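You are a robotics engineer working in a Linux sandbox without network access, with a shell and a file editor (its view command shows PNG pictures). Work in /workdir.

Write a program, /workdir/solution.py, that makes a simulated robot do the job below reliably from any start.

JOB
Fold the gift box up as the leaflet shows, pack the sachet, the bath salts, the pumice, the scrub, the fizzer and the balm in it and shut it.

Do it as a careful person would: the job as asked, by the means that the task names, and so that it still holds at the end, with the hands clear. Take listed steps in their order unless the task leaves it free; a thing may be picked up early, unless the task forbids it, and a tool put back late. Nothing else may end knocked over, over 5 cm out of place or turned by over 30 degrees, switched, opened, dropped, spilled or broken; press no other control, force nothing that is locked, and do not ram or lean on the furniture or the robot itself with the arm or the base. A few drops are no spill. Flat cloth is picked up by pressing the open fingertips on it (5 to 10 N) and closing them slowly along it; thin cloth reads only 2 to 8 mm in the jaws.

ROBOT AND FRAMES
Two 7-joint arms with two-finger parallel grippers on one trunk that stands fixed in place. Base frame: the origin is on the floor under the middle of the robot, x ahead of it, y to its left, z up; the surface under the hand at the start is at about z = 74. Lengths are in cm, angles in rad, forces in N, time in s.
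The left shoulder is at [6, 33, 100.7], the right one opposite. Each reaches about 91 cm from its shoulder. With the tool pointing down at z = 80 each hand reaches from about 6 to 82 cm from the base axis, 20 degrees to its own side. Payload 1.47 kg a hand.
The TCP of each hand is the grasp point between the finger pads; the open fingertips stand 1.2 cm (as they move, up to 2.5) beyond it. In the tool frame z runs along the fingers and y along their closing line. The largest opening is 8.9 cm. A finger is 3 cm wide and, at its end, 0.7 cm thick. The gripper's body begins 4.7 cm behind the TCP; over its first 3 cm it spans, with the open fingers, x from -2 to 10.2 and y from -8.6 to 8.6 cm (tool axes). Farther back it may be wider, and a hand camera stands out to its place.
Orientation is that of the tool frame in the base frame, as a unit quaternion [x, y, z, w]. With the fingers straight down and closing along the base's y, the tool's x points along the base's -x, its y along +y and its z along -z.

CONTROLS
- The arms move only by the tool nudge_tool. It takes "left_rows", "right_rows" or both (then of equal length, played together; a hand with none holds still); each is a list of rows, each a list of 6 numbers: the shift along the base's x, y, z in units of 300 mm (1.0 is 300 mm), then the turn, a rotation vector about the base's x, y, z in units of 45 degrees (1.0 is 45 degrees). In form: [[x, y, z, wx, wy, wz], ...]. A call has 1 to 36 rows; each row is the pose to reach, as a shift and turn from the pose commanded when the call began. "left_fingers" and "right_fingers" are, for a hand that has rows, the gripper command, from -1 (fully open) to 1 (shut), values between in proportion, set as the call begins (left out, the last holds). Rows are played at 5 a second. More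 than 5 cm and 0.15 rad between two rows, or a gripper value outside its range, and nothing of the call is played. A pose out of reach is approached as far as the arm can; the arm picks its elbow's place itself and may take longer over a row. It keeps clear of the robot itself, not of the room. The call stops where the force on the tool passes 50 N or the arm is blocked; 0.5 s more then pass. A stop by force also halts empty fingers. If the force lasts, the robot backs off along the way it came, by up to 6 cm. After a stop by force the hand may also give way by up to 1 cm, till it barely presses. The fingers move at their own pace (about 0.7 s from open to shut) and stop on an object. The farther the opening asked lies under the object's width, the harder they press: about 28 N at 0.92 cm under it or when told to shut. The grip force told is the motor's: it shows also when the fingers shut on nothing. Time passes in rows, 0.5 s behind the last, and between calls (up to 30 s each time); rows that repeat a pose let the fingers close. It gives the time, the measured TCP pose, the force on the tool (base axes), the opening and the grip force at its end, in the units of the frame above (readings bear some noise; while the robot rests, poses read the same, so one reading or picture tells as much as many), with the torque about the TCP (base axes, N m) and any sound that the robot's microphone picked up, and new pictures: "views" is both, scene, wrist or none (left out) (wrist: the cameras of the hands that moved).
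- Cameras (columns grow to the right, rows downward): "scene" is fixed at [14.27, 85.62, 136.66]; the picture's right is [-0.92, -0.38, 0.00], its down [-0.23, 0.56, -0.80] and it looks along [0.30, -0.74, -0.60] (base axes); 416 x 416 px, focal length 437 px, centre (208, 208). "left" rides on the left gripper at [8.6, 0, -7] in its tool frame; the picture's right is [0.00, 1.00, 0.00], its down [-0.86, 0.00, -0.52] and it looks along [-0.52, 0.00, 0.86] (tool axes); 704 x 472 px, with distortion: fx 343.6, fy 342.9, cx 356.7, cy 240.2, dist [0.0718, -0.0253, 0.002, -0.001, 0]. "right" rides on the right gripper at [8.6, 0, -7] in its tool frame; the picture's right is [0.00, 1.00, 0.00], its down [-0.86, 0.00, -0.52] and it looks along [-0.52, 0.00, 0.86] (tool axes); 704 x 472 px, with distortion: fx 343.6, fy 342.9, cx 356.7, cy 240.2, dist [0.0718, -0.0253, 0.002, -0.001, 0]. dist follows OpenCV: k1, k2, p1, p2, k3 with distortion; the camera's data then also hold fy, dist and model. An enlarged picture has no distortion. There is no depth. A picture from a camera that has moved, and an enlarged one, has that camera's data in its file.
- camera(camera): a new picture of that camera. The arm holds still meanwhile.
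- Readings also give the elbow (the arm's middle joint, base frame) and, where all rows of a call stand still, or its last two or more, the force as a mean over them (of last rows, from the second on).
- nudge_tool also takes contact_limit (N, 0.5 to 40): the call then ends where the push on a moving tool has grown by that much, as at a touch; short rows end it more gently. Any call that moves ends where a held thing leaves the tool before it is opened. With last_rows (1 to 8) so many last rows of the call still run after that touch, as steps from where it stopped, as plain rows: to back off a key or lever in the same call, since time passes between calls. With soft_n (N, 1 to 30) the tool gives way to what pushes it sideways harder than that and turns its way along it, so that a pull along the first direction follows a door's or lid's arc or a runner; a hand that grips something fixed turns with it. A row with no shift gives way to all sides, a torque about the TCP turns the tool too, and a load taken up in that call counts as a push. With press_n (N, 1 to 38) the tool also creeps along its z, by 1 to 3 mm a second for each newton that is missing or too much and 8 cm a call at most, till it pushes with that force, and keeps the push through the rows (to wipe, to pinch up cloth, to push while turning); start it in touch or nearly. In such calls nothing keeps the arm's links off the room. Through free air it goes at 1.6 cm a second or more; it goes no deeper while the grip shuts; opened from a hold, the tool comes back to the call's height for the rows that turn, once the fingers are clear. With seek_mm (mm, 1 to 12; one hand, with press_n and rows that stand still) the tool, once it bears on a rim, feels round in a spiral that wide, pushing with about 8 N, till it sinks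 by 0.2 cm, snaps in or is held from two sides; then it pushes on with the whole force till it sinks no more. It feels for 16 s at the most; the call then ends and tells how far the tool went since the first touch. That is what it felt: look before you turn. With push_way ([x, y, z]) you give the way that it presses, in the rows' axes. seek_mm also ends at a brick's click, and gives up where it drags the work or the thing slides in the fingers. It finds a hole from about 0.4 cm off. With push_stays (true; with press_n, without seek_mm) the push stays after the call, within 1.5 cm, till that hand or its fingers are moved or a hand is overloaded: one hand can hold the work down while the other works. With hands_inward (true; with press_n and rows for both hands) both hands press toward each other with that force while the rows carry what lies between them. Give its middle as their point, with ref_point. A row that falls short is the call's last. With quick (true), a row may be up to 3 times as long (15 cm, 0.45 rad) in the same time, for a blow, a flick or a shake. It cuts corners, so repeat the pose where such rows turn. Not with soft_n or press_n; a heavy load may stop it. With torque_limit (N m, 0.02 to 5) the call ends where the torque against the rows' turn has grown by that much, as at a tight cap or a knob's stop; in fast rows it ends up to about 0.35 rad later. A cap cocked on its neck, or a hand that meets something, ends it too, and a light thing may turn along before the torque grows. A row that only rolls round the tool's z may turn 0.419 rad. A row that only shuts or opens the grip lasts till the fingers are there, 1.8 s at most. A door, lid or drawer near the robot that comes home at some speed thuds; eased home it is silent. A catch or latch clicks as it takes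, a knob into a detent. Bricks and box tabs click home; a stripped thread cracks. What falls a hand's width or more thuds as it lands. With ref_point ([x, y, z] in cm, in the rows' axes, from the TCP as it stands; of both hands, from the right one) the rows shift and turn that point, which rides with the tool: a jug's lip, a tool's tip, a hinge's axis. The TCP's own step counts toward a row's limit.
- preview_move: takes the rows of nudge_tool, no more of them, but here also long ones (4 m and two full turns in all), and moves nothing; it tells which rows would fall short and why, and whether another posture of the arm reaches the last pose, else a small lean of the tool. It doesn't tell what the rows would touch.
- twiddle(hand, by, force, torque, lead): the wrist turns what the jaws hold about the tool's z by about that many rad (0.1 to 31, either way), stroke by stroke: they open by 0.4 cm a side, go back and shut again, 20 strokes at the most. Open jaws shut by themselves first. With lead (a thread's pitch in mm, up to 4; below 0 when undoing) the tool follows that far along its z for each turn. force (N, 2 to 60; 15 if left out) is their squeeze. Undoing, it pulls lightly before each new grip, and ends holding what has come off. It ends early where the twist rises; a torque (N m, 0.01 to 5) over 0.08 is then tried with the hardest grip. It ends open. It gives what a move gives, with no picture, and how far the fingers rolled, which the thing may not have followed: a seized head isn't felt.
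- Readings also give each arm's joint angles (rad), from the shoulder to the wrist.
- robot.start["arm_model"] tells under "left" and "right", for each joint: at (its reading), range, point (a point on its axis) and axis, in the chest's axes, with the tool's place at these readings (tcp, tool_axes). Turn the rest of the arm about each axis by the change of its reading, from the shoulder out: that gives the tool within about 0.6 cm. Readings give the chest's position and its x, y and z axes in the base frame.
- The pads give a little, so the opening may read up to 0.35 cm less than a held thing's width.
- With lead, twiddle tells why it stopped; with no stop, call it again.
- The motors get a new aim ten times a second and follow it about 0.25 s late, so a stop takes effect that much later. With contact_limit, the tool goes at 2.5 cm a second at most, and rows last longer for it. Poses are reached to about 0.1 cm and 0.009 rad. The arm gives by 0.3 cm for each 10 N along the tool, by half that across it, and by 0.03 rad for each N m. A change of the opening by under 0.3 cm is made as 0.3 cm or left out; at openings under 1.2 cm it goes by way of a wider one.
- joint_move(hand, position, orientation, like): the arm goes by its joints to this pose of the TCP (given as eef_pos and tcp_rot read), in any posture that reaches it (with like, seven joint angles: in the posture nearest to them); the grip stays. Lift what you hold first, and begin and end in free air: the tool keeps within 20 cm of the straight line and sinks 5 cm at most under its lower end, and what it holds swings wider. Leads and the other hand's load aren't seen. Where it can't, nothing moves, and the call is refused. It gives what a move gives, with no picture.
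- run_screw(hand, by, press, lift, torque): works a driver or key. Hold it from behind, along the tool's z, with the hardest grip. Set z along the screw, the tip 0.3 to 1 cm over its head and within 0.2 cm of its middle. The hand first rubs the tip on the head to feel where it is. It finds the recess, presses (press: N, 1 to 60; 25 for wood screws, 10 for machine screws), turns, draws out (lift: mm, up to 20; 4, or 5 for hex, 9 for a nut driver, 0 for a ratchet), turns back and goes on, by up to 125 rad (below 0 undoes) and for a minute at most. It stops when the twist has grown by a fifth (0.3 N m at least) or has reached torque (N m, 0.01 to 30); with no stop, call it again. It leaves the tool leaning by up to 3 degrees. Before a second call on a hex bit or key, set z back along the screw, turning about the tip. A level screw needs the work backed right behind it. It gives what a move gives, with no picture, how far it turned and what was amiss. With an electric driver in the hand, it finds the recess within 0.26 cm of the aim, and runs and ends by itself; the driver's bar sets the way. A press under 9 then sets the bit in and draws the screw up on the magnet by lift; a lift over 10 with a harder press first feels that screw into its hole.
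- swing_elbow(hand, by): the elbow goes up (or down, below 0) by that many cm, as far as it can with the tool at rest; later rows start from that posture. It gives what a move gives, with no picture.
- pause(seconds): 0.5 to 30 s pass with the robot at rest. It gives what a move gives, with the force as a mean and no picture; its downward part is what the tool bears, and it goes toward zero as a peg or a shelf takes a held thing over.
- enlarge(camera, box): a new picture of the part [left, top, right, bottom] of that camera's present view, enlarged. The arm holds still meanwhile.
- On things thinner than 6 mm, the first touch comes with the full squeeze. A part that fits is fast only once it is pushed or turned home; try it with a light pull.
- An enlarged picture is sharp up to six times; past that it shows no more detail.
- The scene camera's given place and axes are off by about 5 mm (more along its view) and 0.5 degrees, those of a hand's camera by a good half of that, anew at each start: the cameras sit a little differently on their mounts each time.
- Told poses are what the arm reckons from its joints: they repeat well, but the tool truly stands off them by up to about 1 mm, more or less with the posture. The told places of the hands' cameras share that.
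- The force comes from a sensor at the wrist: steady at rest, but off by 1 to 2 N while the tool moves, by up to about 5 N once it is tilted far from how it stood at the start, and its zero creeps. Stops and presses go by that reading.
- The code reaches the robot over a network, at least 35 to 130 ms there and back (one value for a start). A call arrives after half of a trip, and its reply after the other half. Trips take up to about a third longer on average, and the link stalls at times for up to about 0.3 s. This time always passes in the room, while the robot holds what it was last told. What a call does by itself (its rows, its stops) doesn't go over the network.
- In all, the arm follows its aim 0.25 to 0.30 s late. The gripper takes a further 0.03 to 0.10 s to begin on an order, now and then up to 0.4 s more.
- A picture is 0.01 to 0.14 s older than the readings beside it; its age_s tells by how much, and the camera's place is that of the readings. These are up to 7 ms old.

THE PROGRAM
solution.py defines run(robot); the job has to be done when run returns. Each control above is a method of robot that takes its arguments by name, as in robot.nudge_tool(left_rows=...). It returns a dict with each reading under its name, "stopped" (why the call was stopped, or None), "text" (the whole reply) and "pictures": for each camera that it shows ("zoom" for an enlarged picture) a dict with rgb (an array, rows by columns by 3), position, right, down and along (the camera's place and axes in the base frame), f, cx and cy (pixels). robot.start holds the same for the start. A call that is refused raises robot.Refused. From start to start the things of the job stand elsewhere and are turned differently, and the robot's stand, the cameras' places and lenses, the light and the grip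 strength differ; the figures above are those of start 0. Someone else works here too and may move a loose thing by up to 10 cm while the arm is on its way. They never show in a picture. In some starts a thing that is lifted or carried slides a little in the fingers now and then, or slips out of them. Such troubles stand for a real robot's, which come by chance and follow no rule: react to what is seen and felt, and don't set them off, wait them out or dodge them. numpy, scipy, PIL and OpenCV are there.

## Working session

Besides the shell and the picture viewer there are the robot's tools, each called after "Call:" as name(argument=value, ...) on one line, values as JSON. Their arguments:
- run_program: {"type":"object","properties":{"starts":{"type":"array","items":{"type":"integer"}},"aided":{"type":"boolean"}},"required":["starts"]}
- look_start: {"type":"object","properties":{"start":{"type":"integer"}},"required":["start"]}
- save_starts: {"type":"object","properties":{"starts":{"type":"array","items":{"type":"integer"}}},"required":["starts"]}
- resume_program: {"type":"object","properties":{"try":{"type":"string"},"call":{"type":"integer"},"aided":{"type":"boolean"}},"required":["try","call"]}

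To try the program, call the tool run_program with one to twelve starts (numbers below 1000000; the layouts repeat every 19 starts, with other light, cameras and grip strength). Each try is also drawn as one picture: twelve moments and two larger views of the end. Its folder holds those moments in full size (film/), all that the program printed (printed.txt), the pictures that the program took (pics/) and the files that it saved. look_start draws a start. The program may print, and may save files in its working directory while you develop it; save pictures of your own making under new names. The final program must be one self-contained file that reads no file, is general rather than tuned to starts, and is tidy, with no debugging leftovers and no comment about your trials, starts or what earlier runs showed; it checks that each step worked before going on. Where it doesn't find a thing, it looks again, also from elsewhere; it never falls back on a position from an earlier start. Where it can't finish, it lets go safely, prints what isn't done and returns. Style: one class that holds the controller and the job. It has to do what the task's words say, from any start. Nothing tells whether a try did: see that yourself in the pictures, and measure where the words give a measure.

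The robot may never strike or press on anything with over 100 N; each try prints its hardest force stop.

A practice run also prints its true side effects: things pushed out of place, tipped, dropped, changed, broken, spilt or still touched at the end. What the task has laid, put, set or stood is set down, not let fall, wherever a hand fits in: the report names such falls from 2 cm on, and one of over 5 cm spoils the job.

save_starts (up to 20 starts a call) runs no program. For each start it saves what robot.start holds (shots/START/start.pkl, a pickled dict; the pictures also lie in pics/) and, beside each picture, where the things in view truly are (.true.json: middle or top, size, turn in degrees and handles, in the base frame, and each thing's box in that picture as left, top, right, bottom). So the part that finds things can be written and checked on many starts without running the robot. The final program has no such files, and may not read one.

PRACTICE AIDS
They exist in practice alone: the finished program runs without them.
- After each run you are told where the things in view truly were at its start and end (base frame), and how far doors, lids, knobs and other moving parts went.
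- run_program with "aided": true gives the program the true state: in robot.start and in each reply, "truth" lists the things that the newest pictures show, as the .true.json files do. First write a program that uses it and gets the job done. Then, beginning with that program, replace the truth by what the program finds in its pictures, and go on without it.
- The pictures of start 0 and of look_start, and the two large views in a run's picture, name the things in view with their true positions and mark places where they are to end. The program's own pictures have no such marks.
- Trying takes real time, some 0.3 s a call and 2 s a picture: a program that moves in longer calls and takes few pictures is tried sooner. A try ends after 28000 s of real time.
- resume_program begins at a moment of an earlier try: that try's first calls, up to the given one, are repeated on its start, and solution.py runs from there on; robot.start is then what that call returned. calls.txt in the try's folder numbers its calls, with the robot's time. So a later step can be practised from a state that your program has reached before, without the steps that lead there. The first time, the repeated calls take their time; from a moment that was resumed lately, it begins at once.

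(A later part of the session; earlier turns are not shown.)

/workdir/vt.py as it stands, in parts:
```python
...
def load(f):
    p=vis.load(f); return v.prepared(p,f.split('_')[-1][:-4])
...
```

```bash
cd /workdir && sed -n 700,1050p solution.py
```

```text
    def steady_with_right(self, x, y, opening, force):
        """Hold the card with the right hand leant well out of the left one's way."""
        shoulder = self.local(vec(*SHOULDER['right'], TABLE))
        toward = -90 - self.box['yaw'] - np.clip(2.5 * (math.dist(shoulder[:2], (x, y)) - 72), 0, 25)
        self.hold('right', x, y, tool(toward + 180, 40, toward), opening, force)

    def catch_edge(self, hand, azimuth, crease, width, along, camera, top):
        """Hook a flat panel by its cut edge with one pad, and bend it up enough for a finger to get under it.

        The pad aims as far beyond the edge as it takes to push with about 16 N, since a stretched arm gives more.
        """
        out, rot = vec(cos(azimuth), sin(azimuth), 0), tool(camera, 3, azimuth)
        pad = fingertip(rot, out, OPEN)

        def pose(distance, z):
            return self.at(out * distance + along + (0, 0, z), rot, pad)

        def arc(z):
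            return pose(edge - width + (1 - beyond / width) * math.sqrt(width ** 2 - z * z),
                        floor + z * (1 - 0.8 * z / width ** 2))

        self.approach(hand, out * (crease + width + 0.7) + along + (0, 0, 5), rot, pad, OPEN)
        self.move(hand, [pose(crease + width + 0.6, 0.8)], step=1.5, hold=3)
        zero = self.force(hand)
        self.move(hand, [pose(crease + width + 0.6, 0.1)])
        self.press(hand, 5, hold=4)
        for distance in crease + width - vec(0.8, 1.1, 1.4, 1.7):
            self.press(hand, 5, [pose(distance, 0.1)], step=0.25, hold=2)
            push = (self.force(hand) - zero) @ out
            if push > 7:
                break
        edge, floor = self.where(hand, pad) @ out, self.where(hand, pad)[2]
        beyond = np.clip(16 * (edge - distance) / max(push, 7), 0.9, 1.7)
        self.aim[hand] = pose(distance, floor - 0.15)
        self.move(hand, [arc(z) for z in (0, 0, 0.1, 0.25, 0.5, 0.8, 1.1, 1.4)], hold=2)
        angles = np.arange(math.degrees(math.asin(1.4 / width)) + 5, top + 2, 5)
        self.move(hand, [arc(width * sin(angle)) for angle in angles], step=0.6, hold=12)
        z = width * sin(top)
        self.move(hand, [pose(self.where(hand, pad) @ out + 2, z + 0.5), pose(edge + 1, z + 1), pose(edge + 2, z + 3)])
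        self.sync(hand)

    def fold_wall(self, k):
        """Catch a side wall by its edge, then push it over with the backs of the shut fingers.

        Close to its shoulder the left arm keeps clear of a singular posture only with its elbow straight up.
        """
        wall, out = SIDE[k] + ' wall', vec(k, 0, 0)
        ears = [f'{SIDE[k]} {end} ear' for end in ('front', 'back')]
        self.outcomes = [{wall: angle, **dict.fromkeys(ears, bent)} for angle, bent in ((85, -20), (60, 0), (30, 0))]
        self.steady_with_right(-4.5 * k, -3, 0, 35)
        if self.box[wall] < 18:
            if k == NEAR and self.box['x'] < 54:
                self.travel('left', self.at((-10.7, -3, 11.5), tool(90, 3, 180)), 14, OPEN)
                with contextlib.suppress(self.robot.Refused):
                    self.unwind('left', self.aim['left'], self.reading['left_joint angles'][1::2])
            self.catch_edge('left', 90 - 90 * k, 9.65, 4.82, vec(0, -3, 0), 90, 65)
            self.look('left', guesses=[{wall: angle} for angle in (30, 15, 0)])
            if self.box[wall] < 18:
                raise RuntimeError(f'the edge of the {wall} slipped off the pad')
        rot = self.eased('left', (15 * k, -3, 0), tool(90))
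        face = fingertip(rot, -out, back=True)

        def pose(x, z):
            return self.at((k * x, -3, z), rot, face)

        def arc(angle, radius=3.8):
            return pose(9.65 + radius * cos(angle) + 0.15 * sin(angle), 0.15 + radius * sin(angle) - 0.15 * cos(angle))

        self.press('right', 26, push_stays=True)
        self.travel('left', pose(15.4, 6), 10, opening=0)
        rising = [pose(10.4 + 4.82 * cos(a), 4.82 * sin(a) - 2 + a / 100) for a in range(30, 96, 5)]
        over = [arc(a) for a in (*range(100, 131, 5), *range(134, 160, 4), 160)]
        self.move('left', [pose(15.4, 0.6)] + rising + over)
        self.wait(8)
        self.move('left', [arc(a) for a in range(140, 89, -10)] + [pose(12, 4), pose(12, 9)])
        self.lift_off('right')
        self.inspect(self.outcomes)

    def fold_ear(self, k, end):
        """Sweep an ear inward with the shut fingers; the back ears fall to the left hand.

        They lean so as to push it low down: a higher push would tip its wall in and wedge it on the flat card.
        """
        ear, wall = f'{SIDE[k]} {end} ear', SIDE[k] + ' wall'
        hand, e = ('left', 1) if end == 'back' else ('right', -1)
        self.outcomes = [{ear: angle, wall: self.box[wall]} for angle in (87, 110, 60, 30, 0)]
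        if end == 'back' and 'right' not in self.busy:
            self.steady_with_right(0, -6, 5, 22)
        if end == 'front':
            self.steady_with_left()
        rot = self.eased(hand, (11.5 * k, 9 * e, 0), tool(-60 * e * (k == FAR), 45, 90 * e))

        def point(angle, gap=0.0):
            normal = vec(k * cos(angle), e * sin(angle), 0)
            hinge = vec(k * (9.85 + 2 * cos(min(self.box[wall], 90))), 7.8 * e,
                        np.interp(angle, (5, 75), (0.9, 2)) + girth(rot, (0, 0, 1)))
            return hinge + 4.3 * vec(-k * sin(angle), e * cos(angle), 0) + normal * (girth(rot, normal) + 0.15 + gap)

        def sweep(*angles, **options):
            return self.move(hand, [self.at(point(angle), rot) for angle in np.linspace(*angles)], **options)

        first = min(self.box[ear], 5) - 5
        self.approach(hand, point(first, 1.6) + (0, 0, 8), rot, tips(), 0)
        self.move(hand, [self.at(point(first, 1.6), rot)], hold=2)
        if sweep(first, 75, 12, contact_limit=4):
            raise RuntimeError('it has wedged on the flat card')
        sweep(85, 148, 7)
        self.wait(7)
        sweep(140, 60, 5)
        self.inspect(self.outcomes)

    def steady_with_left(self):
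        if 'right' in self.busy:
            self.lift_off('right')
            self.park('right')
        if 'left' not in self.busy:
            self.hold('left', 0, 3, tool(90, 15, 90), 6, 25)

    def seat_ear(self, k):
        """Push a front ear down onto the base, which draws its wall upright."""
        wall = SIDE[k] + ' wall'
        rot = self.eased('right', (6 * k, -7.8, 0), tool(-60))
        self.steady_with_left()
        points = [vec(k * (9.65 + 4.65 * cos(a) - 3.6 * sin(a)), -7.8, 0.15 + 4.65 * sin(a) + 3.6 * cos(a))
                  for a in np.linspace(min(self.box[wall], 86) - 6, 94, 6)]
        self.travel('right', self.at(points[0], rot), 12, opening=0)
        self.move('right', [self.at(point, rot) for point in points], hold=6)
        self.inspect([{wall: 88}])

    def across_front(self, lean=0):
        """Right jaws across the front wall: leant out over it, and toward the robot if the box stands far off."""
        distance = math.dist(self.local(vec(*SHOULDER['right'], TABLE))[:2], (0, -6))
        return turn((1, 0, 0), lean) @ tool(0, np.clip(2.5 * (distance - 67), 0, 18), 180)

    def outer_pad(self, y, z, lean, opening):
        rot = self.across_front(lean)
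        return self.at((0, y, z), rot, fingertip(rot, (0, -1, 0), opening))

    def raise_front(self):
        """Swing the front panels up with the shut fingers, which unlike open ones don't give way."""
        rot = tool(0)
        if self.free_edge()[1] < 1.2:
            self.catch_edge('right', -90, 13.3, 5.05, vec(0, 0, 0), 0, 60)
            self.look('right', guesses=[dict(zip(FRONT, (0, a, a))) for a in (12, 20, 0)])
        reach, height = self.free_edge()
        if height < 1.2:
            raise RuntimeError('the edge of the inner wall slipped off the pad')
        back = fingertip(rot, (0, 1, 0), back=True)
        radius, first = math.hypot(reach, height) - 0.15, math.degrees(math.atan2(height, reach))
        self.travel('right', self.at((0, -19.6, 8), rot, back), 12, 0)
        self.move('right', [self.at(point, rot, back) for point in (
            (0, -19.4, 0.4),
            *((0, -8.45 - radius * cos(a), radius * sin(a) - 1.6) for a in np.linspace(max(first, 12), 80, 14)))])
        self.move('right', [self.outer_pad(-8.8, 7.8, 25, 0), self.outer_pad(-6.8, 7.5, 45, 0)], step=0.7, hold=10)
        self.move('right', [self.outer_pad(-14.2, 5.8, 45, 0)], step=1.5)

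    def roll_front(self):
        """Keep the front wall upright with one pad while the other finger rolls the inner wall over the ears.

        That finger slides up close to the creases before it goes down, so that it bends the narrow wall top too.
        """
        if self.box['front wall'] < 40:
            self.raise_front()
        else:
            self.approach('right', (0, -16, 12), self.across_front(45), tips(), 5)
        self.move('right', [self.outer_pad(-16, 4, 45, 5)], 5, hold=3)
        self.move('right', [self.outer_pad(*pose, 5) for pose in ((-13, 3.4, 50), (-11, 3.8, 60), (-8.7, 4.2, 60))],
                  step=0.7)
        for y, z, lean, opening in ((-8.65, 3.9, 50, 4.4), (-8.6, 3.85, 42, 3.6), (-8.6, 3.95, 32, 2.8),
                                    (-8.5, 3.9, 22, 2.3), (-8.45, 3.6, 18, 2.3), (-8.45, 3.2, 15, 2.3),
                                    (-8.45, 2.4, 8, 2.3), (-8.45, 1.5, 0, 2.3)):
            self.move('right', [self.outer_pad(y, z, lean, opening)], opening, step=0.5)
            if self.force('right')[2] > 22:
                raise RuntimeError('the inner wall has landed on an ear')

    def lock_front(self):
        """Fold the inner wall down, pinch it home against the front wall and press its tabs into the base.

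        Its edge jams on the base short of home; rocking the pinch lifts it free again and again.
        """
        self.outcomes = [dict(zip(FRONT, angles)) for angles in (
            (90, 85, 95), (50, 55, 50), (50, 50, 15), (45, 25, 10), (15, 20, 15))]
        self.steady_with_left()
        self.roll_front()
        self.move('right', [self.outer_pad(-8.4, 1.5, 0, 2)], 0, hold=4)
        force = 15
        for _ in range(9):
            for lean in (8, -1):
                self.move('right', [self.outer_pad(-8.35, 1.5, lean, self.reading['right_opening'])], hold=2)
            if self.clicks < 2 and self.reading['right_opening'] < 1.05:
                self.press('right', force)
                force = min(force + 11, 36)
            if self.clicks >= 2:
                del self.outcomes[1:]
                break
        if force > 15:
            self.press('right', 2, hold=8)
        self.jaws('right', 2.2)
        for hand in ('right', 'left'):
            self.lift_off(hand)
        self.inspect(self.outcomes)

    def free_edge(self):
        """How far the inner wall's cut edge lies in front of the base, and how high."""
        rot, shift = self.panel('inner wall')
        _, y, z = rot @ (0, -18.35, CARD / 2) + shift
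        return -8.15 - y, z - CARD / 2

    def pinch_front(self):
        """Hold the box by its finished front wall."""
        if 'right' not in self.busy:
            self.approach('right', (0, -7.8, 9), self.across_front(), tips(), 3.2)
            self.move('right', [self.at((0, -7.8, 2.4), self.across_front())], step=1.5)
            self.busy.add('right')
            if not 0.6 < self.jaws('right', 0) < 1.3:
                raise RuntimeError('the front wall is not in the jaws')

    def release_front(self):
        if 'right' in self.busy:
            self.jaws('right', 3)
            self.lift_off('right')

    def lift_lid(self):
        """Lift the lid by the cut edge of its flap, so that it keeps enough of a slant for the flap to be gripped."""
        self.outcomes = [dict(zip(LID, (0, lid, flap))) for lid in (22, 11, 0) for flap in (0, 25)]
        self.pinch_front()
        self.catch_edge('left', 90, 12.95, 19.35, vec(0, 0, 0), 0, 55)
        self.inspect(self.outcomes)

    def steer_lid(self, bent, relaxed):
        """Grip the flap; by it, take the back wall, the lid and the flap to the bent angles and ease them back."""
        def pose(angles, away=0):
            rot, shift = self.panel('flap', **dict(zip(LID, angles)))
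            return self.at(rot @ (0, 30.3 + away, CARD / 2) + shift, pointing(-rot[:, 1], (1, 0, 0)))

        rest = [self.box[name] for name in LID]
        self.outcomes = [dict(zip(LID, angles)) for angles in np.linspace(relaxed, rest, 4)]
        rest[2] = max(rest[2], 45 - rest[0] - rest[1])
        self.pinch_front()
        self.travel('left', pose(rest, 5), self.clearance('left'), 6)
        self.move('left', [pose(rest)])
        if self.jaws('left', 0) > 0.15:
            self.move('left', [pose(angles) for angles in np.linspace(rest, bent, 18)])
            self.wait(7)
            self.move('left', [pose(angles) for angles in np.linspace(bent, relaxed, 8)])
            rest = relaxed
        self.jaws('left', 3)
        self.move('left', [pose(rest, 5)])
        self.inspect(self.outcomes)

    def slide_box(self, goal, yaw):
        self.pinch_front()
        place, rot = self.aim['right']
        self.move('right', [(point, spin @ rot) for point, spin in self.carried(place, goal, yaw, 8)], step=1)
        self.box.update(x=goal[0], y=goal[1], yaw=yaw)
        self.inspect()

    def lid_guesses(self, name, angles):
        return [{name: angle, 'back wall': self.box['back wall'], 'lid': self.box['lid']} for angle in angles]

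    def twist_wing(self, k):
        """Grip a wing from above and turn it about its crease."""
        wing = SIDE[k] + ' wing'

        def pose(angle, away=0):
            rot, shift = self.panel(wing, **{wing: angle})
            way = -rot @ (k * sin(20), cos(20), 0)
            return self.at(rot @ (11.9 * k, 24.2, CARD / 2) + shift - way * away, pointing(way, rot[:, 0]))

        self.outcomes = self.lid_guesses(wing, (79, 55, 25, 0))
        self.pinch_front()
        first = self.box[wing]
        self.travel('left', pose(first, 6), self.clearance('left'), 5)
        self.move('left', [pose(first)])
        if self.jaws('left', 0) > 0.15:
            self.move('left', [pose(angle) for angle in np.linspace(first, 135, 22)])
            self.wait(7)
            self.move('left', [pose(angle) for angle in np.linspace(135, 85, 8)])
            first = 85
        self.jaws('left', 2.5)
        self.move('left', [pose(first, 9)])
        self.inspect(self.outcomes)

    def crease_wing(self, k):
        """Squeeze a half-folded wing flat onto the lid, so that it springs back to a little past square."""
        wing = SIDE[k] + ' wing'
        rot, shift = self.panel('lid')
        out, up, inside = k * rot[:, 0], rot[:, 1], rot[:, 2]

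        def pose(roll, opening, away=0, slack=0.0):
            across, side = sin(roll) * out + cos(roll) * inside, cos(roll) * out - sin(roll) * inside
            way, width = -cos(30) * up - sin(30) * side, cos(30) * side - sin(30) * up
            point = rot @ (7 * k, 25.4, 0) + shift + 1.6 * width + across * opening / 2 - way * away
            return self.at(point, pointing(way, k * width), tips(opening + slack))

        self.outcomes = self.lid_guesses(wing, (100, 80))
        self.pinch_front()
        self.travel('left', pose(45, 4.8, 7, 2.5), self.clearance('left'), 7.3)
        self.move('left', [pose(45, 4.8, 0, 2.5)], step=1.5)
        for roll, opening in ((42, 4.0), (33, 3.2), (22, 2.4), (14, 1.6)):
            self.move('left', [pose(roll, opening)], opening, hold=2)
        self.move('left', [pose(8, 0.6)], 0, hold=2)
        self.wait(5)
        self.move('left', [pose(25, 3.5)], 3.5)
        self.move('left', [pose(45, 4.8, 0, 2.5)], 7.3, hold=2)
        self.move('left', [pose(45, 4.8, 8, 2.5)])
        self.inspect(self.outcomes)

    # Packing

    def blobs(self, picture, name, centre, span):
        """Patches of an item's tint and outline within `span` of a place, the most distinct first.

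        An item that has strayed may have come to stand on its edge, and then shows narrower.
        """
        item, cell = ITEMS[name], 0.15
        least = vec(-0.9, 1.3 - item.width if name in self.strayed else -0.9)
        steps = np.arange(-span, span, cell)
        x, y = np.meshgrid(centre[0] + steps, centre[1] + steps)
        rays = self.project(picture, self.box, np.dstack([x, y, np.full_like(x, TABLE + 2)]))
        rgb = np.nan_to_num(self.sample(picture, picture['rgb'], rays)) + 8
        tints = np.log(rgb[..., ::2] / rgb[..., 1:2])
        distance = cv2.medianBlur(np.float32(np.linalg.norm(tints - item.tint, axis=2) + (rgb.max(2) < 45)), 5)
        disc, groups = cv2.getStructuringElement(cv2.MORPH_ELLIPSE, (7, 7)), []
        for limit in np.geomspace(0.04, 0.8, 36):
            mask = cv2.morphologyEx(np.uint8(distance < limit), cv2.MORPH_OPEN, disc)
            for outline in cv2.findContours(mask, cv2.RETR_LIST, cv2.CHAIN_APPROX_SIMPLE)[0]:
                middle, sides, heading = cv2.minAreaRect(outline)
                excess = cell * vec(max(sides), min(sides)) - (item.length, item.width)
                area = -cv2.contourArea(outline, oriented=True)
                if any(excess < least) or excess.max() > 1.4 or area < 0.68 * sides[0] * sides[1]:
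                    continue
                inside = cv2.fillPoly(np.zeros_like(mask), [outline], 1) > 0
                tint = np.median(tints[inside], axis=0)
                if min(ITEMS.values(), key=lambda other: math.dist(other.tint, tint)).tint != item.tint:
                    continue
                blob = Blob(vec(*centre[:2]) - span + cell * vec(*middle), heading + 90 * (sides[0] < sides[1]),
                            np.median(rgb[inside].max(1)), excess[1] < -0.9)
                if blob.brightness < 68 or blob.place[0] < self.table_edge:
                    continue
                group = next((group for group in groups if group[0].on_edge == blob.on_edge
                              and math.dist(group[0].place, blob.place) < 1.5), None)
                if group:
                    group.append(blob)
                else:
                    groups.append([blob])
        return [group[len(group) // 2] for group in sorted(groups, key=len, reverse=True) if len(group) > 1]

    def packed(self, name):
        """Whether an item lies in the box, clear of where the wings and the flap come down."""
        if name not in self.items:
```

```bash
cd /workdir && sed -n 1050,1380p solution.py
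```

```text
        if name not in self.items:
            return False
        x, y, _ = np.transpose([self.local(vec(*point, TABLE)) for point in self.outline(name)])
        return abs(x).max() < 7.9 and -6.5 < y.min() and y.max() < 8.5

    def outline(self, name):
        (length, width, _, _), blob = ITEMS[name], self.items[name]
        ring = vec(*((cos(a), sin(a)) for a in range(0, 360, 15)))
        shape = ring if length == width else ring / abs(ring).max(1, keepdims=True)
        return blob.place + shape * (length / 2, width / 2) @ yawed(-blob.heading)[:2, :2]

    def sight(self, picture, name, centre, span):
        """Note where a picture shows an item, if need be on its edge; of the grey ones, the pumice is the darker."""
        def near(blob, other, distance):
            return other in self.items and math.dist(blob.place, self.items[other].place) < distance

        twins = [other for other in ITEMS if other != name and ITEMS[other].tint == ITEMS[name].tint]
        found = self.blobs(picture, name, centre, span)
        blobs = [blob for blob in found if not blob.on_edge]
        blobs = [blob for blob in blobs if near(blob, name, 1.5)][:1] or blobs[:1 + len(twins)]
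        if len(blobs) > 1 and not any(map(self.packed, [name] + twins)):
            blobs.sort(key=lambda blob: blob.brightness, reverse=name == 'scrub')
            self.items[twins[0]] = blobs[1]
        blobs += [blob for blob in found if blob.on_edge and (name not in self.items or near(blob, name, 3.5))]
        blobs = [blob for blob in blobs if not any(near(blob, twin, 2.5) for twin in twins)]
        if blobs:
            self.items[name] = blobs[0]
        return bool(blobs)

    def find_items(self, names):
        """Look round from one place after another till two sightings of each item agree; gives those left unsure."""
        x, y = self.box['x'], self.box['y']
        table = [(x + 4, -14, 42), (x + 14, -16, 36), (x - 8, -18, 34), (x, -2, 30)]
        box = [(x - 2, y - 4, 30), (x + 4, y - 8, 27)]
        for view in box + table if any(map(self.packed, names)) else table[:2] + box + table[2:]:
            rot = tool(15, np.clip(view[0] - 25, 10, 33), 195)
            self.travel('right', (vec(*view) + (0, 0, TABLE) - rot @ LENS, rot), 20, OPEN)
            picture, before = self.shoot('right'), dict(self.items)
            names = [name for name in names if not self.sight(picture, name, view, 30) or name not in before
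                     or self.items[name].on_edge or math.dist(before[name].place, self.items[name].place) > 1.5]
            if not names:
                break
        return names

    def spy(self, name):
        """Look for an item from where the hand hovers over it, and from beside there in case of glare."""
        start, rot = self.aim['right']
        for offset in ((0, 0, 0), (-6, 0, 2), (0, 6, 2)):
            self.move('right', [(start + offset, rot)])
            if self.sight(self.shoot('right'), name, self.items[name].place, 14):
                return True
        return False

    def room(self, name, place, azimuth, half):
        """How far a rectangle with these half sides, laid at a place, keeps from the card and the other items."""
        card = self.rims(self.frames(self.box), self.rim_panel > 0)[:, :2]
        points = np.vstack([card] + [self.outline(other) for other in self.items if other != name])
        return (abs((points - place) @ yawed(azimuth)[:2, :2]) - half).max(1).min()

    def free_slot(self, name, crosswise):
        """The place nearest to an item's slot that leaves room for it and for the fingers."""
        length, width, _, slot = ITEMS[name]
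        fingers = (length / 2 + 1.6, 1.6) if crosswise else (1.6, width / 2 + 1.6)

        def cost(point):
            place = self.at((*point, 0), tool(0))[0][:2]
            room = min(self.room(name, place, self.box['yaw'], half) for half in (fingers, (length / 2, width / 2)))
            return math.dist(point, slot) - 30 * min(room, 0.3)

        across, along = (middle + 0.4 * np.arange(-28, 29) for middle in slot)
        return min(((x, y) for x in across[abs(across) + length / 2 < 7.4] for y in along[abs(along) < 3.7]), key=cost)

    def plan_grip(self, name):
        """The grip's azimuth and lean, and whether it spans the item's length, for both taking and setting down."""
        (length, width, _, slot), (place, heading, _, on_edge) = ITEMS[name], self.items[name]
        x, y = place - SHOULDER['right']
        radial = math.degrees(math.atan2(y, x))
        target = self.at((*slot, 0), tool(0))[0][:2]
        grips = [(radial + extra, False) for extra in range(-40, 81, 10)]
        if length > width or on_edge:
            grips = [(radial + wrap(heading + extra - radial), extra % 180 > 0)
                     for extra in range(0, 360, 180 if on_edge else 90)]

        def cost(plan):
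            azimuth, crosswise, lean = plan
            wrists = [math.dist(point - 27 * sin(lean) * vec(cos(way), sin(way)), SHOULDER['right'])
                      for point, way in ((place, azimuth), (target, self.box['yaw'] + 90 * crosswise))]
            strain = sum(max(30 - wrist, 3 * (wrist - 69), 0) for wrist in wrists)
            twist = abs(azimuth - np.clip(azimuth, max(radial - 60, -20), radial + 90))
            room = self.room(name, place, azimuth, (1.6, (length if crosswise else width) / 2 + 2.5))
            return (strain + twist / 5 - 3 * min(room, 0.5) + 0.5 * crosswise
                    + abs(lean) / 30 + abs(azimuth - radial - 10) / 200)

        return min(((*grip, lean) for grip in grips for lean in range(-15, 31, 3)), key=cost)

    def hover(self, name):
        """Go over an item, and follow it if it has moved; gives the plan of the grip."""
        for _ in range(4):
            if name not in self.items:
                self.strayed.add(name)
                self.find_items([name])
                if name not in self.items:
                    raise RuntimeError('it is not in sight')
            (azimuth, crosswise, lean), before = self.plan_grip(name), self.items[name]
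            span = ITEMS[name].length if crosswise else ITEMS[name].width
            rot = tool(azimuth, lean, azimuth + 180)
            self.travel('right', (vec(*before.place, TABLE + 12) - 2 * rot[:, 2], rot), 14, span + 2.4)
            if not self.spy(name):
                del self.items[name]
                continue
            place, heading, _, on_edge = self.items[name]
            if ITEMS[name].length > ITEMS[name].width or on_edge:
                azimuth += wrap(heading - before.heading, 180)
            if math.dist(place, before.place) < 1.2 and on_edge == before.on_edge:
                return azimuth, crosswise, lean
        raise RuntimeError('it does not keep its place')

    def topple(self, name, rot):
        """Push an item that stands on its edge over onto its face, away from the table's near edge."""
        (place, heading, _, _), way = self.items[name], rot[:, 1] * math.copysign(1, rot[0, 1])
        top = vec(*place, TABLE + ITEMS[name].width - 0.8 + 1.6 * abs(rot[2, 0])) - rot @ tips()
        self.move('right', [(top - 2.8 * way + (0, 0, 3), rot)], 0, hold=3)
        self.move('right', [(top + distance * way, rot) for distance in (-2.8, 1.2)], contact_limit=6)
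        self.shift('right', vec(0, 0, 6))
        self.items[name] = Blob(place + 2.5 * way[:2], heading)

    def take(self, name, rot, span):
        low = vec(*self.items[name].place, TABLE + 1 + 1.6 * abs(rot[2, 0])) - rot @ tips(span)
        self.move('right', [(low + (0, 0, height), rot) for height in (8, 3)], step=2, hold=0)
        if self.move('right', [(low, rot)], contact_limit=6, hold=2) and self.gap('right', (low, rot)) > 0.6:
            raise RuntimeError('a finger has landed on something')
        for squeeze in (0.4, 0.8, 1.2):
            self.jaws('right', span - squeeze)
            if self.reading['right_gripper_force'] > 8:
                self.load = name
                return
        raise RuntimeError('the jaws have missed it')

    def set_down(self):
        """Lower what the right hand holds till it touches, and let go of it."""
        place, rot = self.aim['right']
        lowest = (place + rot @ tips(self.reading['right_opening']))[2] - 1.6 * abs(rot[2, 0])
        self.shift('right', vec(0, 0, TABLE + 0.45 - lowest), contact_limit=4)
        self.load = None
        self.jaws('right', self.reading['right_opening'] + 0.9)
        self.shift('right', -8 * rot[:, 2], step=1.5)

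    def pack(self, name):
        """Carry an item, as low as it can go, to a free place in the box."""
        azimuth, crosswise, lean = self.hover(name)
        rot = tool(azimuth, lean, azimuth + 180)
        if self.items[name].on_edge:
            return self.packed(name) or self.topple(name, rot)
        self.take(name, rot, ITEMS[name].length if crosswise else ITEMS[name].width)
        rot = tool(90 * crosswise, lean, 90 * crosswise + 180)
        offset = tips(self.reading['right_opening']) + (0, 0, 1.6 * abs(sin(lean)))
        del self.items[name]
        height = 4.3 if self.where('right')[1] < -12 else 7
        self.shift('right', vec(0, 0, height - 1), step=1.5)
        self.glide('right', self.at((0, -14, height), rot, offset), step=2)
        for _ in range(3):
            self.move('right', [self.at((0, -14, 7), rot, offset)], step=1.5)
            before = self.at((0, -14, 7), rot, offset)
            if not self.look('right') and not self.look('left'):
                self.busy.add('right')
                self.inspect()
                self.busy.discard('right')
            if math.dist(before[0], self.at((0, -14, 7), rot, offset)[0]) < 2:
                break
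        x, y = self.free_slot(name, crosswise)
        self.move('right', [self.at(point, rot, offset) for point in ((x, y, 7), (x, y, 3.3))], step=1.5)
        if self.reading['right_gripper_force'] < 2:
            raise RuntimeError('it has slipped out of the fingers')
        place, rot = self.pose_of('right')
        self.set_down()
        self.items[name] = Blob((place + rot @ offset)[:2], self.box['yaw'])
        self.shift('right', vec(0, 0, 4))
        self.spy(name)

    # Shutting

    def sweep_lid(self):
        """Push the lid up and over with the left fingers, and keep it pressed forward near its crease."""
        rot, edge = tool(90, 22, 90), tips() - (1.6, 0, 0)
        self.approach('right', (0, -13, 9), self.across_front(55), tips(), 0)
        self.move('right', [self.outer_pad(y, 3.5, 55, 0) for y in (-11, -8.75)], step=1.5)
        self.busy.add('right')
        self.travel('left', self.at((0, 28, 3), rot, edge), self.clearance('left') + 3, 0)
        self.move('left', [self.at(point, rot, edge) for point in ((0, 19, 3.5), (0, 15, 6.3))], step=1.2, hold=0)
        self.move('left', [self.at((0, 5.8, 6.3), rot, edge)], step=0.5)
        self.busy.add('left')
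        self.press('left', 9, hold=4)
        self.press('left', 16, push_stays=True)

    def shut_lid(self):
        """Bring the lid down under one finger while the other curls the flap in behind the front wall."""
        def pose(lid, inset, lean, above=0):
            rot, (spin, shift) = self.across_front(lean + lid - 90), self.panel('lid', back_wall=90, lid=lid)
            return self.at(spin @ (0, 28.3 - inset, -above) + shift, rot, fingertip(rot, (0, 1, 0), 3.4))

        self.outcomes = [dict(zip(LID, angles)) for angles in (
            (89, 91, 85), (88, 82, 85), (85, 85, 55), (70, 70, 55), (55, 50, 55), (40, 35, 55), (25, 20, 55))]
        self.sweep_lid()
        rot = self.across_front(55)
        self.move('right', [self.at((0, -16, 7), rot), self.at((0, -16, 14), rot), pose(62, 0, 42, 2)], 3.4)
        self.move('right', [pose(70, 0.5, 42), pose(70, 3.3, 42), pose(78, 3.3, 42)], step=0.4)
        self.move('right', [pose(78, 3.1, lean) for lean in (35, 28, 21, 14)] + [
            pose(lid, 2.8, lean) for lid, lean in ((81, 10), (84, 10), (87, 5), (89, 0), (90, 0))], step=0.4, hold=2)
        self.press('right', 12, hold=6)
        for hand in SHOULDER:
            self.lift_off(hand)
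        self.inspect(self.outcomes)

    def is_shut(self):
        """The lid can lie level only with its flap inside the front wall."""
        return self.box['back wall'] + self.box['lid'] > 176

    # The job

    def let_go(self):
        """Set down what is held, draw the hands back along their fingers and lift them clear."""
        for hand in sorted(SHOULDER, key=lambda hand: hand in self.busy):
            with contextlib.suppress(RuntimeError, self.robot.Refused):
                self.sync(hand)
                opening, grip = self.reading[hand + '_opening'], self.reading[hand + '_gripper_force']
                if hand == 'right' and self.load and grip > 2:
                    self.set_down()
                elif opening > 0.1 and grip > 8:
                    self.jaws(hand, min(opening + 1.5, OPEN))
                if self.force(hand)[2] < 8:
                    self.shift(hand, -4 * self.aim[hand][1][:, 2])
                self.lift_off(hand, 5)
        self.load = None
        self.busy.clear()

    def ensure(self, what, done, action, *arguments, tries=5):
        """Repeat a step until it shows to have worked."""
        self.outcomes = []
        for _ in range(tries):
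            if done():
                return
            try:
                action(*arguments)
            except (RuntimeError, self.robot.Refused) as trouble:
                print(f'{what}: {trouble}')
                self.let_go()
                with contextlib.suppress(RuntimeError, self.robot.Refused):
                    self.inspect([{}] + self.outcomes)
        if not done():
            raise RuntimeError(f'{what} has failed')

    def bent(self, name, angle):
        return lambda: self.box[name] > angle

    def prepare(self):
        self.survey()
        self.ensure('calibrating the hands', lambda: ('left', 0) in self.box, self.calibrate)

    def fold_sides(self):
        for k, room in ((NEAR, 16), (FAR, 10)):
            goal, wall = self.spot(room, 18, 22, 35), SIDE[k] + ' wall'
            if k == NEAR or self.box['x'] > 52:
                self.ensure('laying the blank square', lambda: not self.misplaced(goal), self.lay_blank, goal)
            self.ensure('the ' + wall, self.bent(wall, 70), self.fold_wall, k)

    def fold_ears(self):
        for end, k in (('back', FAR), ('back', NEAR), ('front', NEAR), ('front', FAR)):
            ear = f'{SIDE[k]} {end} ear'
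            self.ensure('the ' + ear, self.bent(ear, 68), self.fold_ear, k, end)
        for k, upright in ((FAR, 83.5), (NEAR, 86.5)):
            wall = SIDE[k] + ' wall'
            self.ensure(f'righting the {wall}', self.bent(wall, upright), self.seat_ear, k)

    def fold_front(self):
        self.ensure('the front wall', lambda: self.clicks >= 2 and self.box['front wall'] > 80, self.lock_front)

    def fold_back(self):
        self.bring_round(0)
        self.ensure('lifting the lid', self.lid_is_up, self.lift_lid)
        self.ensure('the back wall', self.bent('back wall', 27), self.steer_lid, (88, 20, -16), (37, 23, 3))

    def fold_lid(self):
        x, _ = self.spot(*FOOTPRINT)
        for k, yaw in ((FAR, np.clip(1.5 * (x - 36), 0, 32)), (NEAR, np.clip(x - 54, -12, 0))):
            wing = SIDE[k] + ' wing'
            self.bring_round(yaw)
            self.ensure('the ' + wing, self.bent(wing, 66), self.twist_wing, k)
            self.ensure('the ' + wing, self.bent(wing, 91), self.crease_wing, k)
        self.bring_round(0)
        relaxed = self.box['back wall'] - 6, self.box['lid'], 55
        self.ensure('the flap', self.bent('flap', 42), self.steer_lid, (22, 10, 105), relaxed)
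        self.release_front()

    def bring_round(self, yaw):
        goal = self.spot(*FOOTPRINT)
        self.ensure('moving the box within reach', lambda: not self.misplaced(goal, yaw), self.slide_box, goal, yaw)

    def pack_all(self):
        """Pack item by item, and again whatever a last look shows for sure to lie elsewhere."""
        self.ensure('finding the items', lambda: self.items, self.find_items, ITEMS)
        for _ in range(3):
            for name in ITEMS:
                self.ensure('packing the ' + name, lambda: self.packed(name), self.pack, name, tries=8)
            laid = dict(self.items)
            self.items.update({name: laid[name] for name in self.find_items(ITEMS)})
            if all(map(self.packed, ITEMS)):
                return
        raise RuntimeError('not everything stays in the box')

    def shut(self):
        self.ensure('shutting the lid', self.is_shut, self.shut_lid)

    def stages(self):
        return [('finding the blank', self.prepare), ('the side walls', self.fold_sides), ('the ears', self.fold_ears),
                ('the front wall', self.fold_front), ('the back wall', self.fold_back),
                ('the wings and the flap', self.fold_lid), ('packing', self.pack_all), ('shutting the lid', self.shut)]

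    def work(self):
        stages = self.stages()
        for index, (_, stage) in enumerate(stages):
            try:
                stage()
            except (RuntimeError, self.robot.Refused) as trouble:
                self.let_go()
                print(f'Stopped, since {trouble}. Not done:', ', '.join(what for what, _ in stages[index:]))
                return
        print('The box is folded, packed and shut.')


def run(robot):
    GiftPacker(robot).work()
```

```bash
cd /workdir && ls runs/094_start399 runs/094_start399/film && ls runs/094_start399/pics | tail -20
```

```text
runs/094_start399:
calls.txt
film
film.png
pics
printed.txt
solution.py

runs/094_start399/film:
00_0s.png
01_41s.png
02_84s.png
03_122s.png
04_174s.png
05_274s.png
06_377s.png
07_579s.png
08_686s.png
09_803s.png
10_992s.png
11_1110s.png
667_right.json
667_right.png
674_right.json
674_right.png
682_right.json
682_right.png
690_right.json
690_right.png
692_right.json
692_right.png
696_right.json
696_right.png
700_right.json
700_right.png
706_right.json
706_right.png
730_left.json
730_left.png
731_right.json
731_right.png
```

View /workdir/runs/094_start399/film.png

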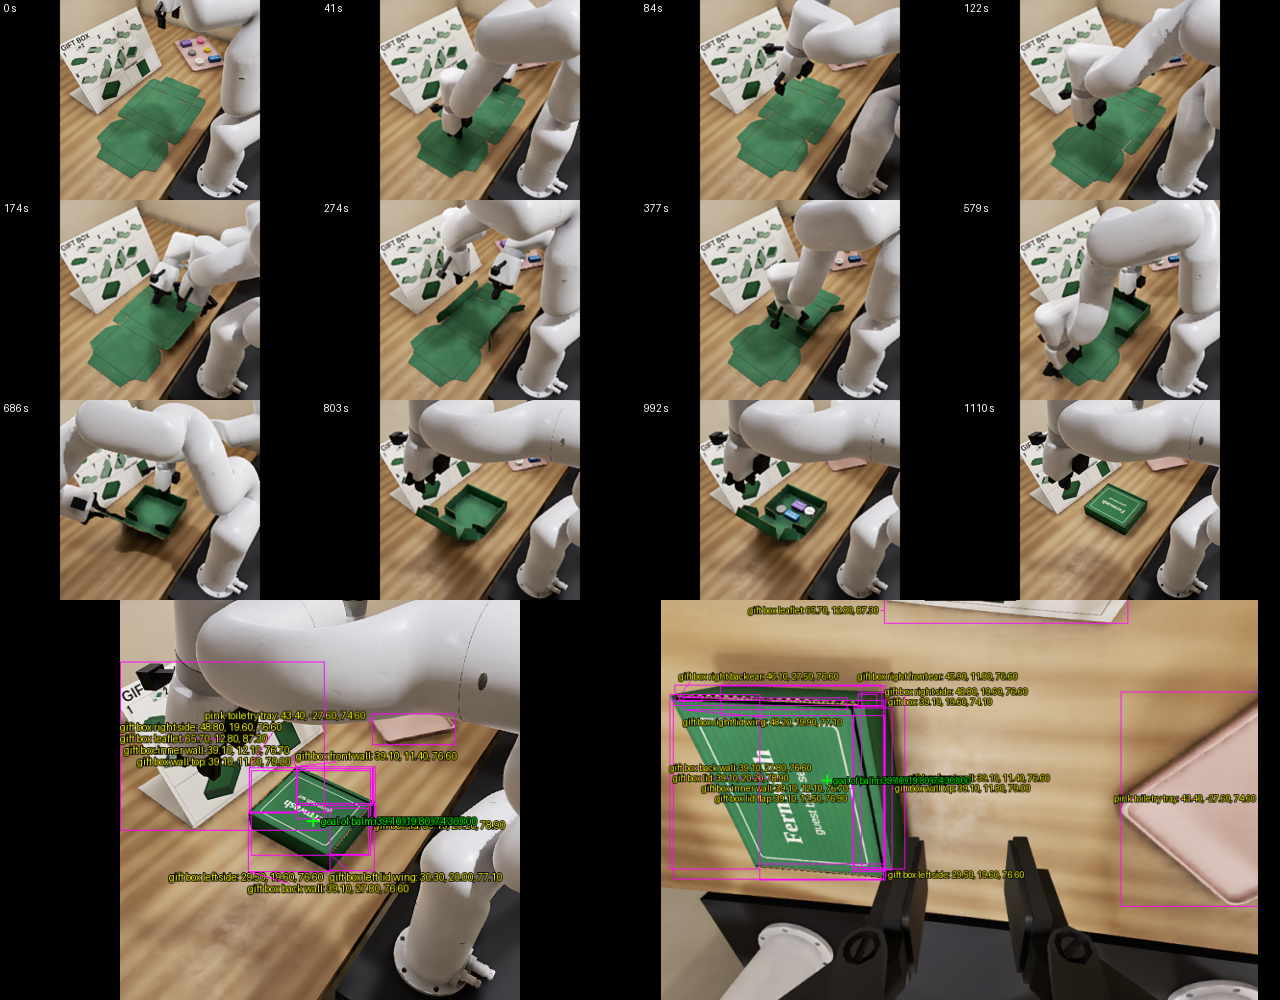

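```bash
cd /workdir && cat > contents.py <<'EOF'
import sys, glob, json, re, os
import numpy as np
from PIL import Image, ImageDraw
out = sys.argv[1]
dirs = sorted(d for r in sys.argv[2:] for d in glob.glob(f'runs/{r}*'))
tiles = []
for d in dirs:
    pics = sorted(glob.glob(d + '/pics/*_right.png'), key=lambda p: int(os.path.basename(p).split('_')[0]))
    # last right-hand picture taken from about 30 cm over the box before the lid is shut
    best = None
    for p in pics[-8:-1]:
        j = json.load(open(p[:-4] + '.json'))
        z = j['position'][2]
        if abs(z - 104) < 0.8 and j['position'][1] > 0:
            best = p
    best = best or pics[-3]
    im = Image.open(best).convert('RGB').resize((528, 354))
    ImageDraw.Draw(im).text((4, 4), d + ' ' + os.path.basename(best), fill=(255, 0, 0))
    tiles.append(im)
cols = 3
sheet = Image.new('RGB', (528 * cols, 354 * ((len(tiles) + cols - 1) // cols)))
for i, t in enumerate(tiles):
    sheet.paste(t, (528 * (i % cols), 354 * (i // cols)))
sheet.save(out)
EOF
python3 contents.py c094.png 094
```

```text
(no output)
```

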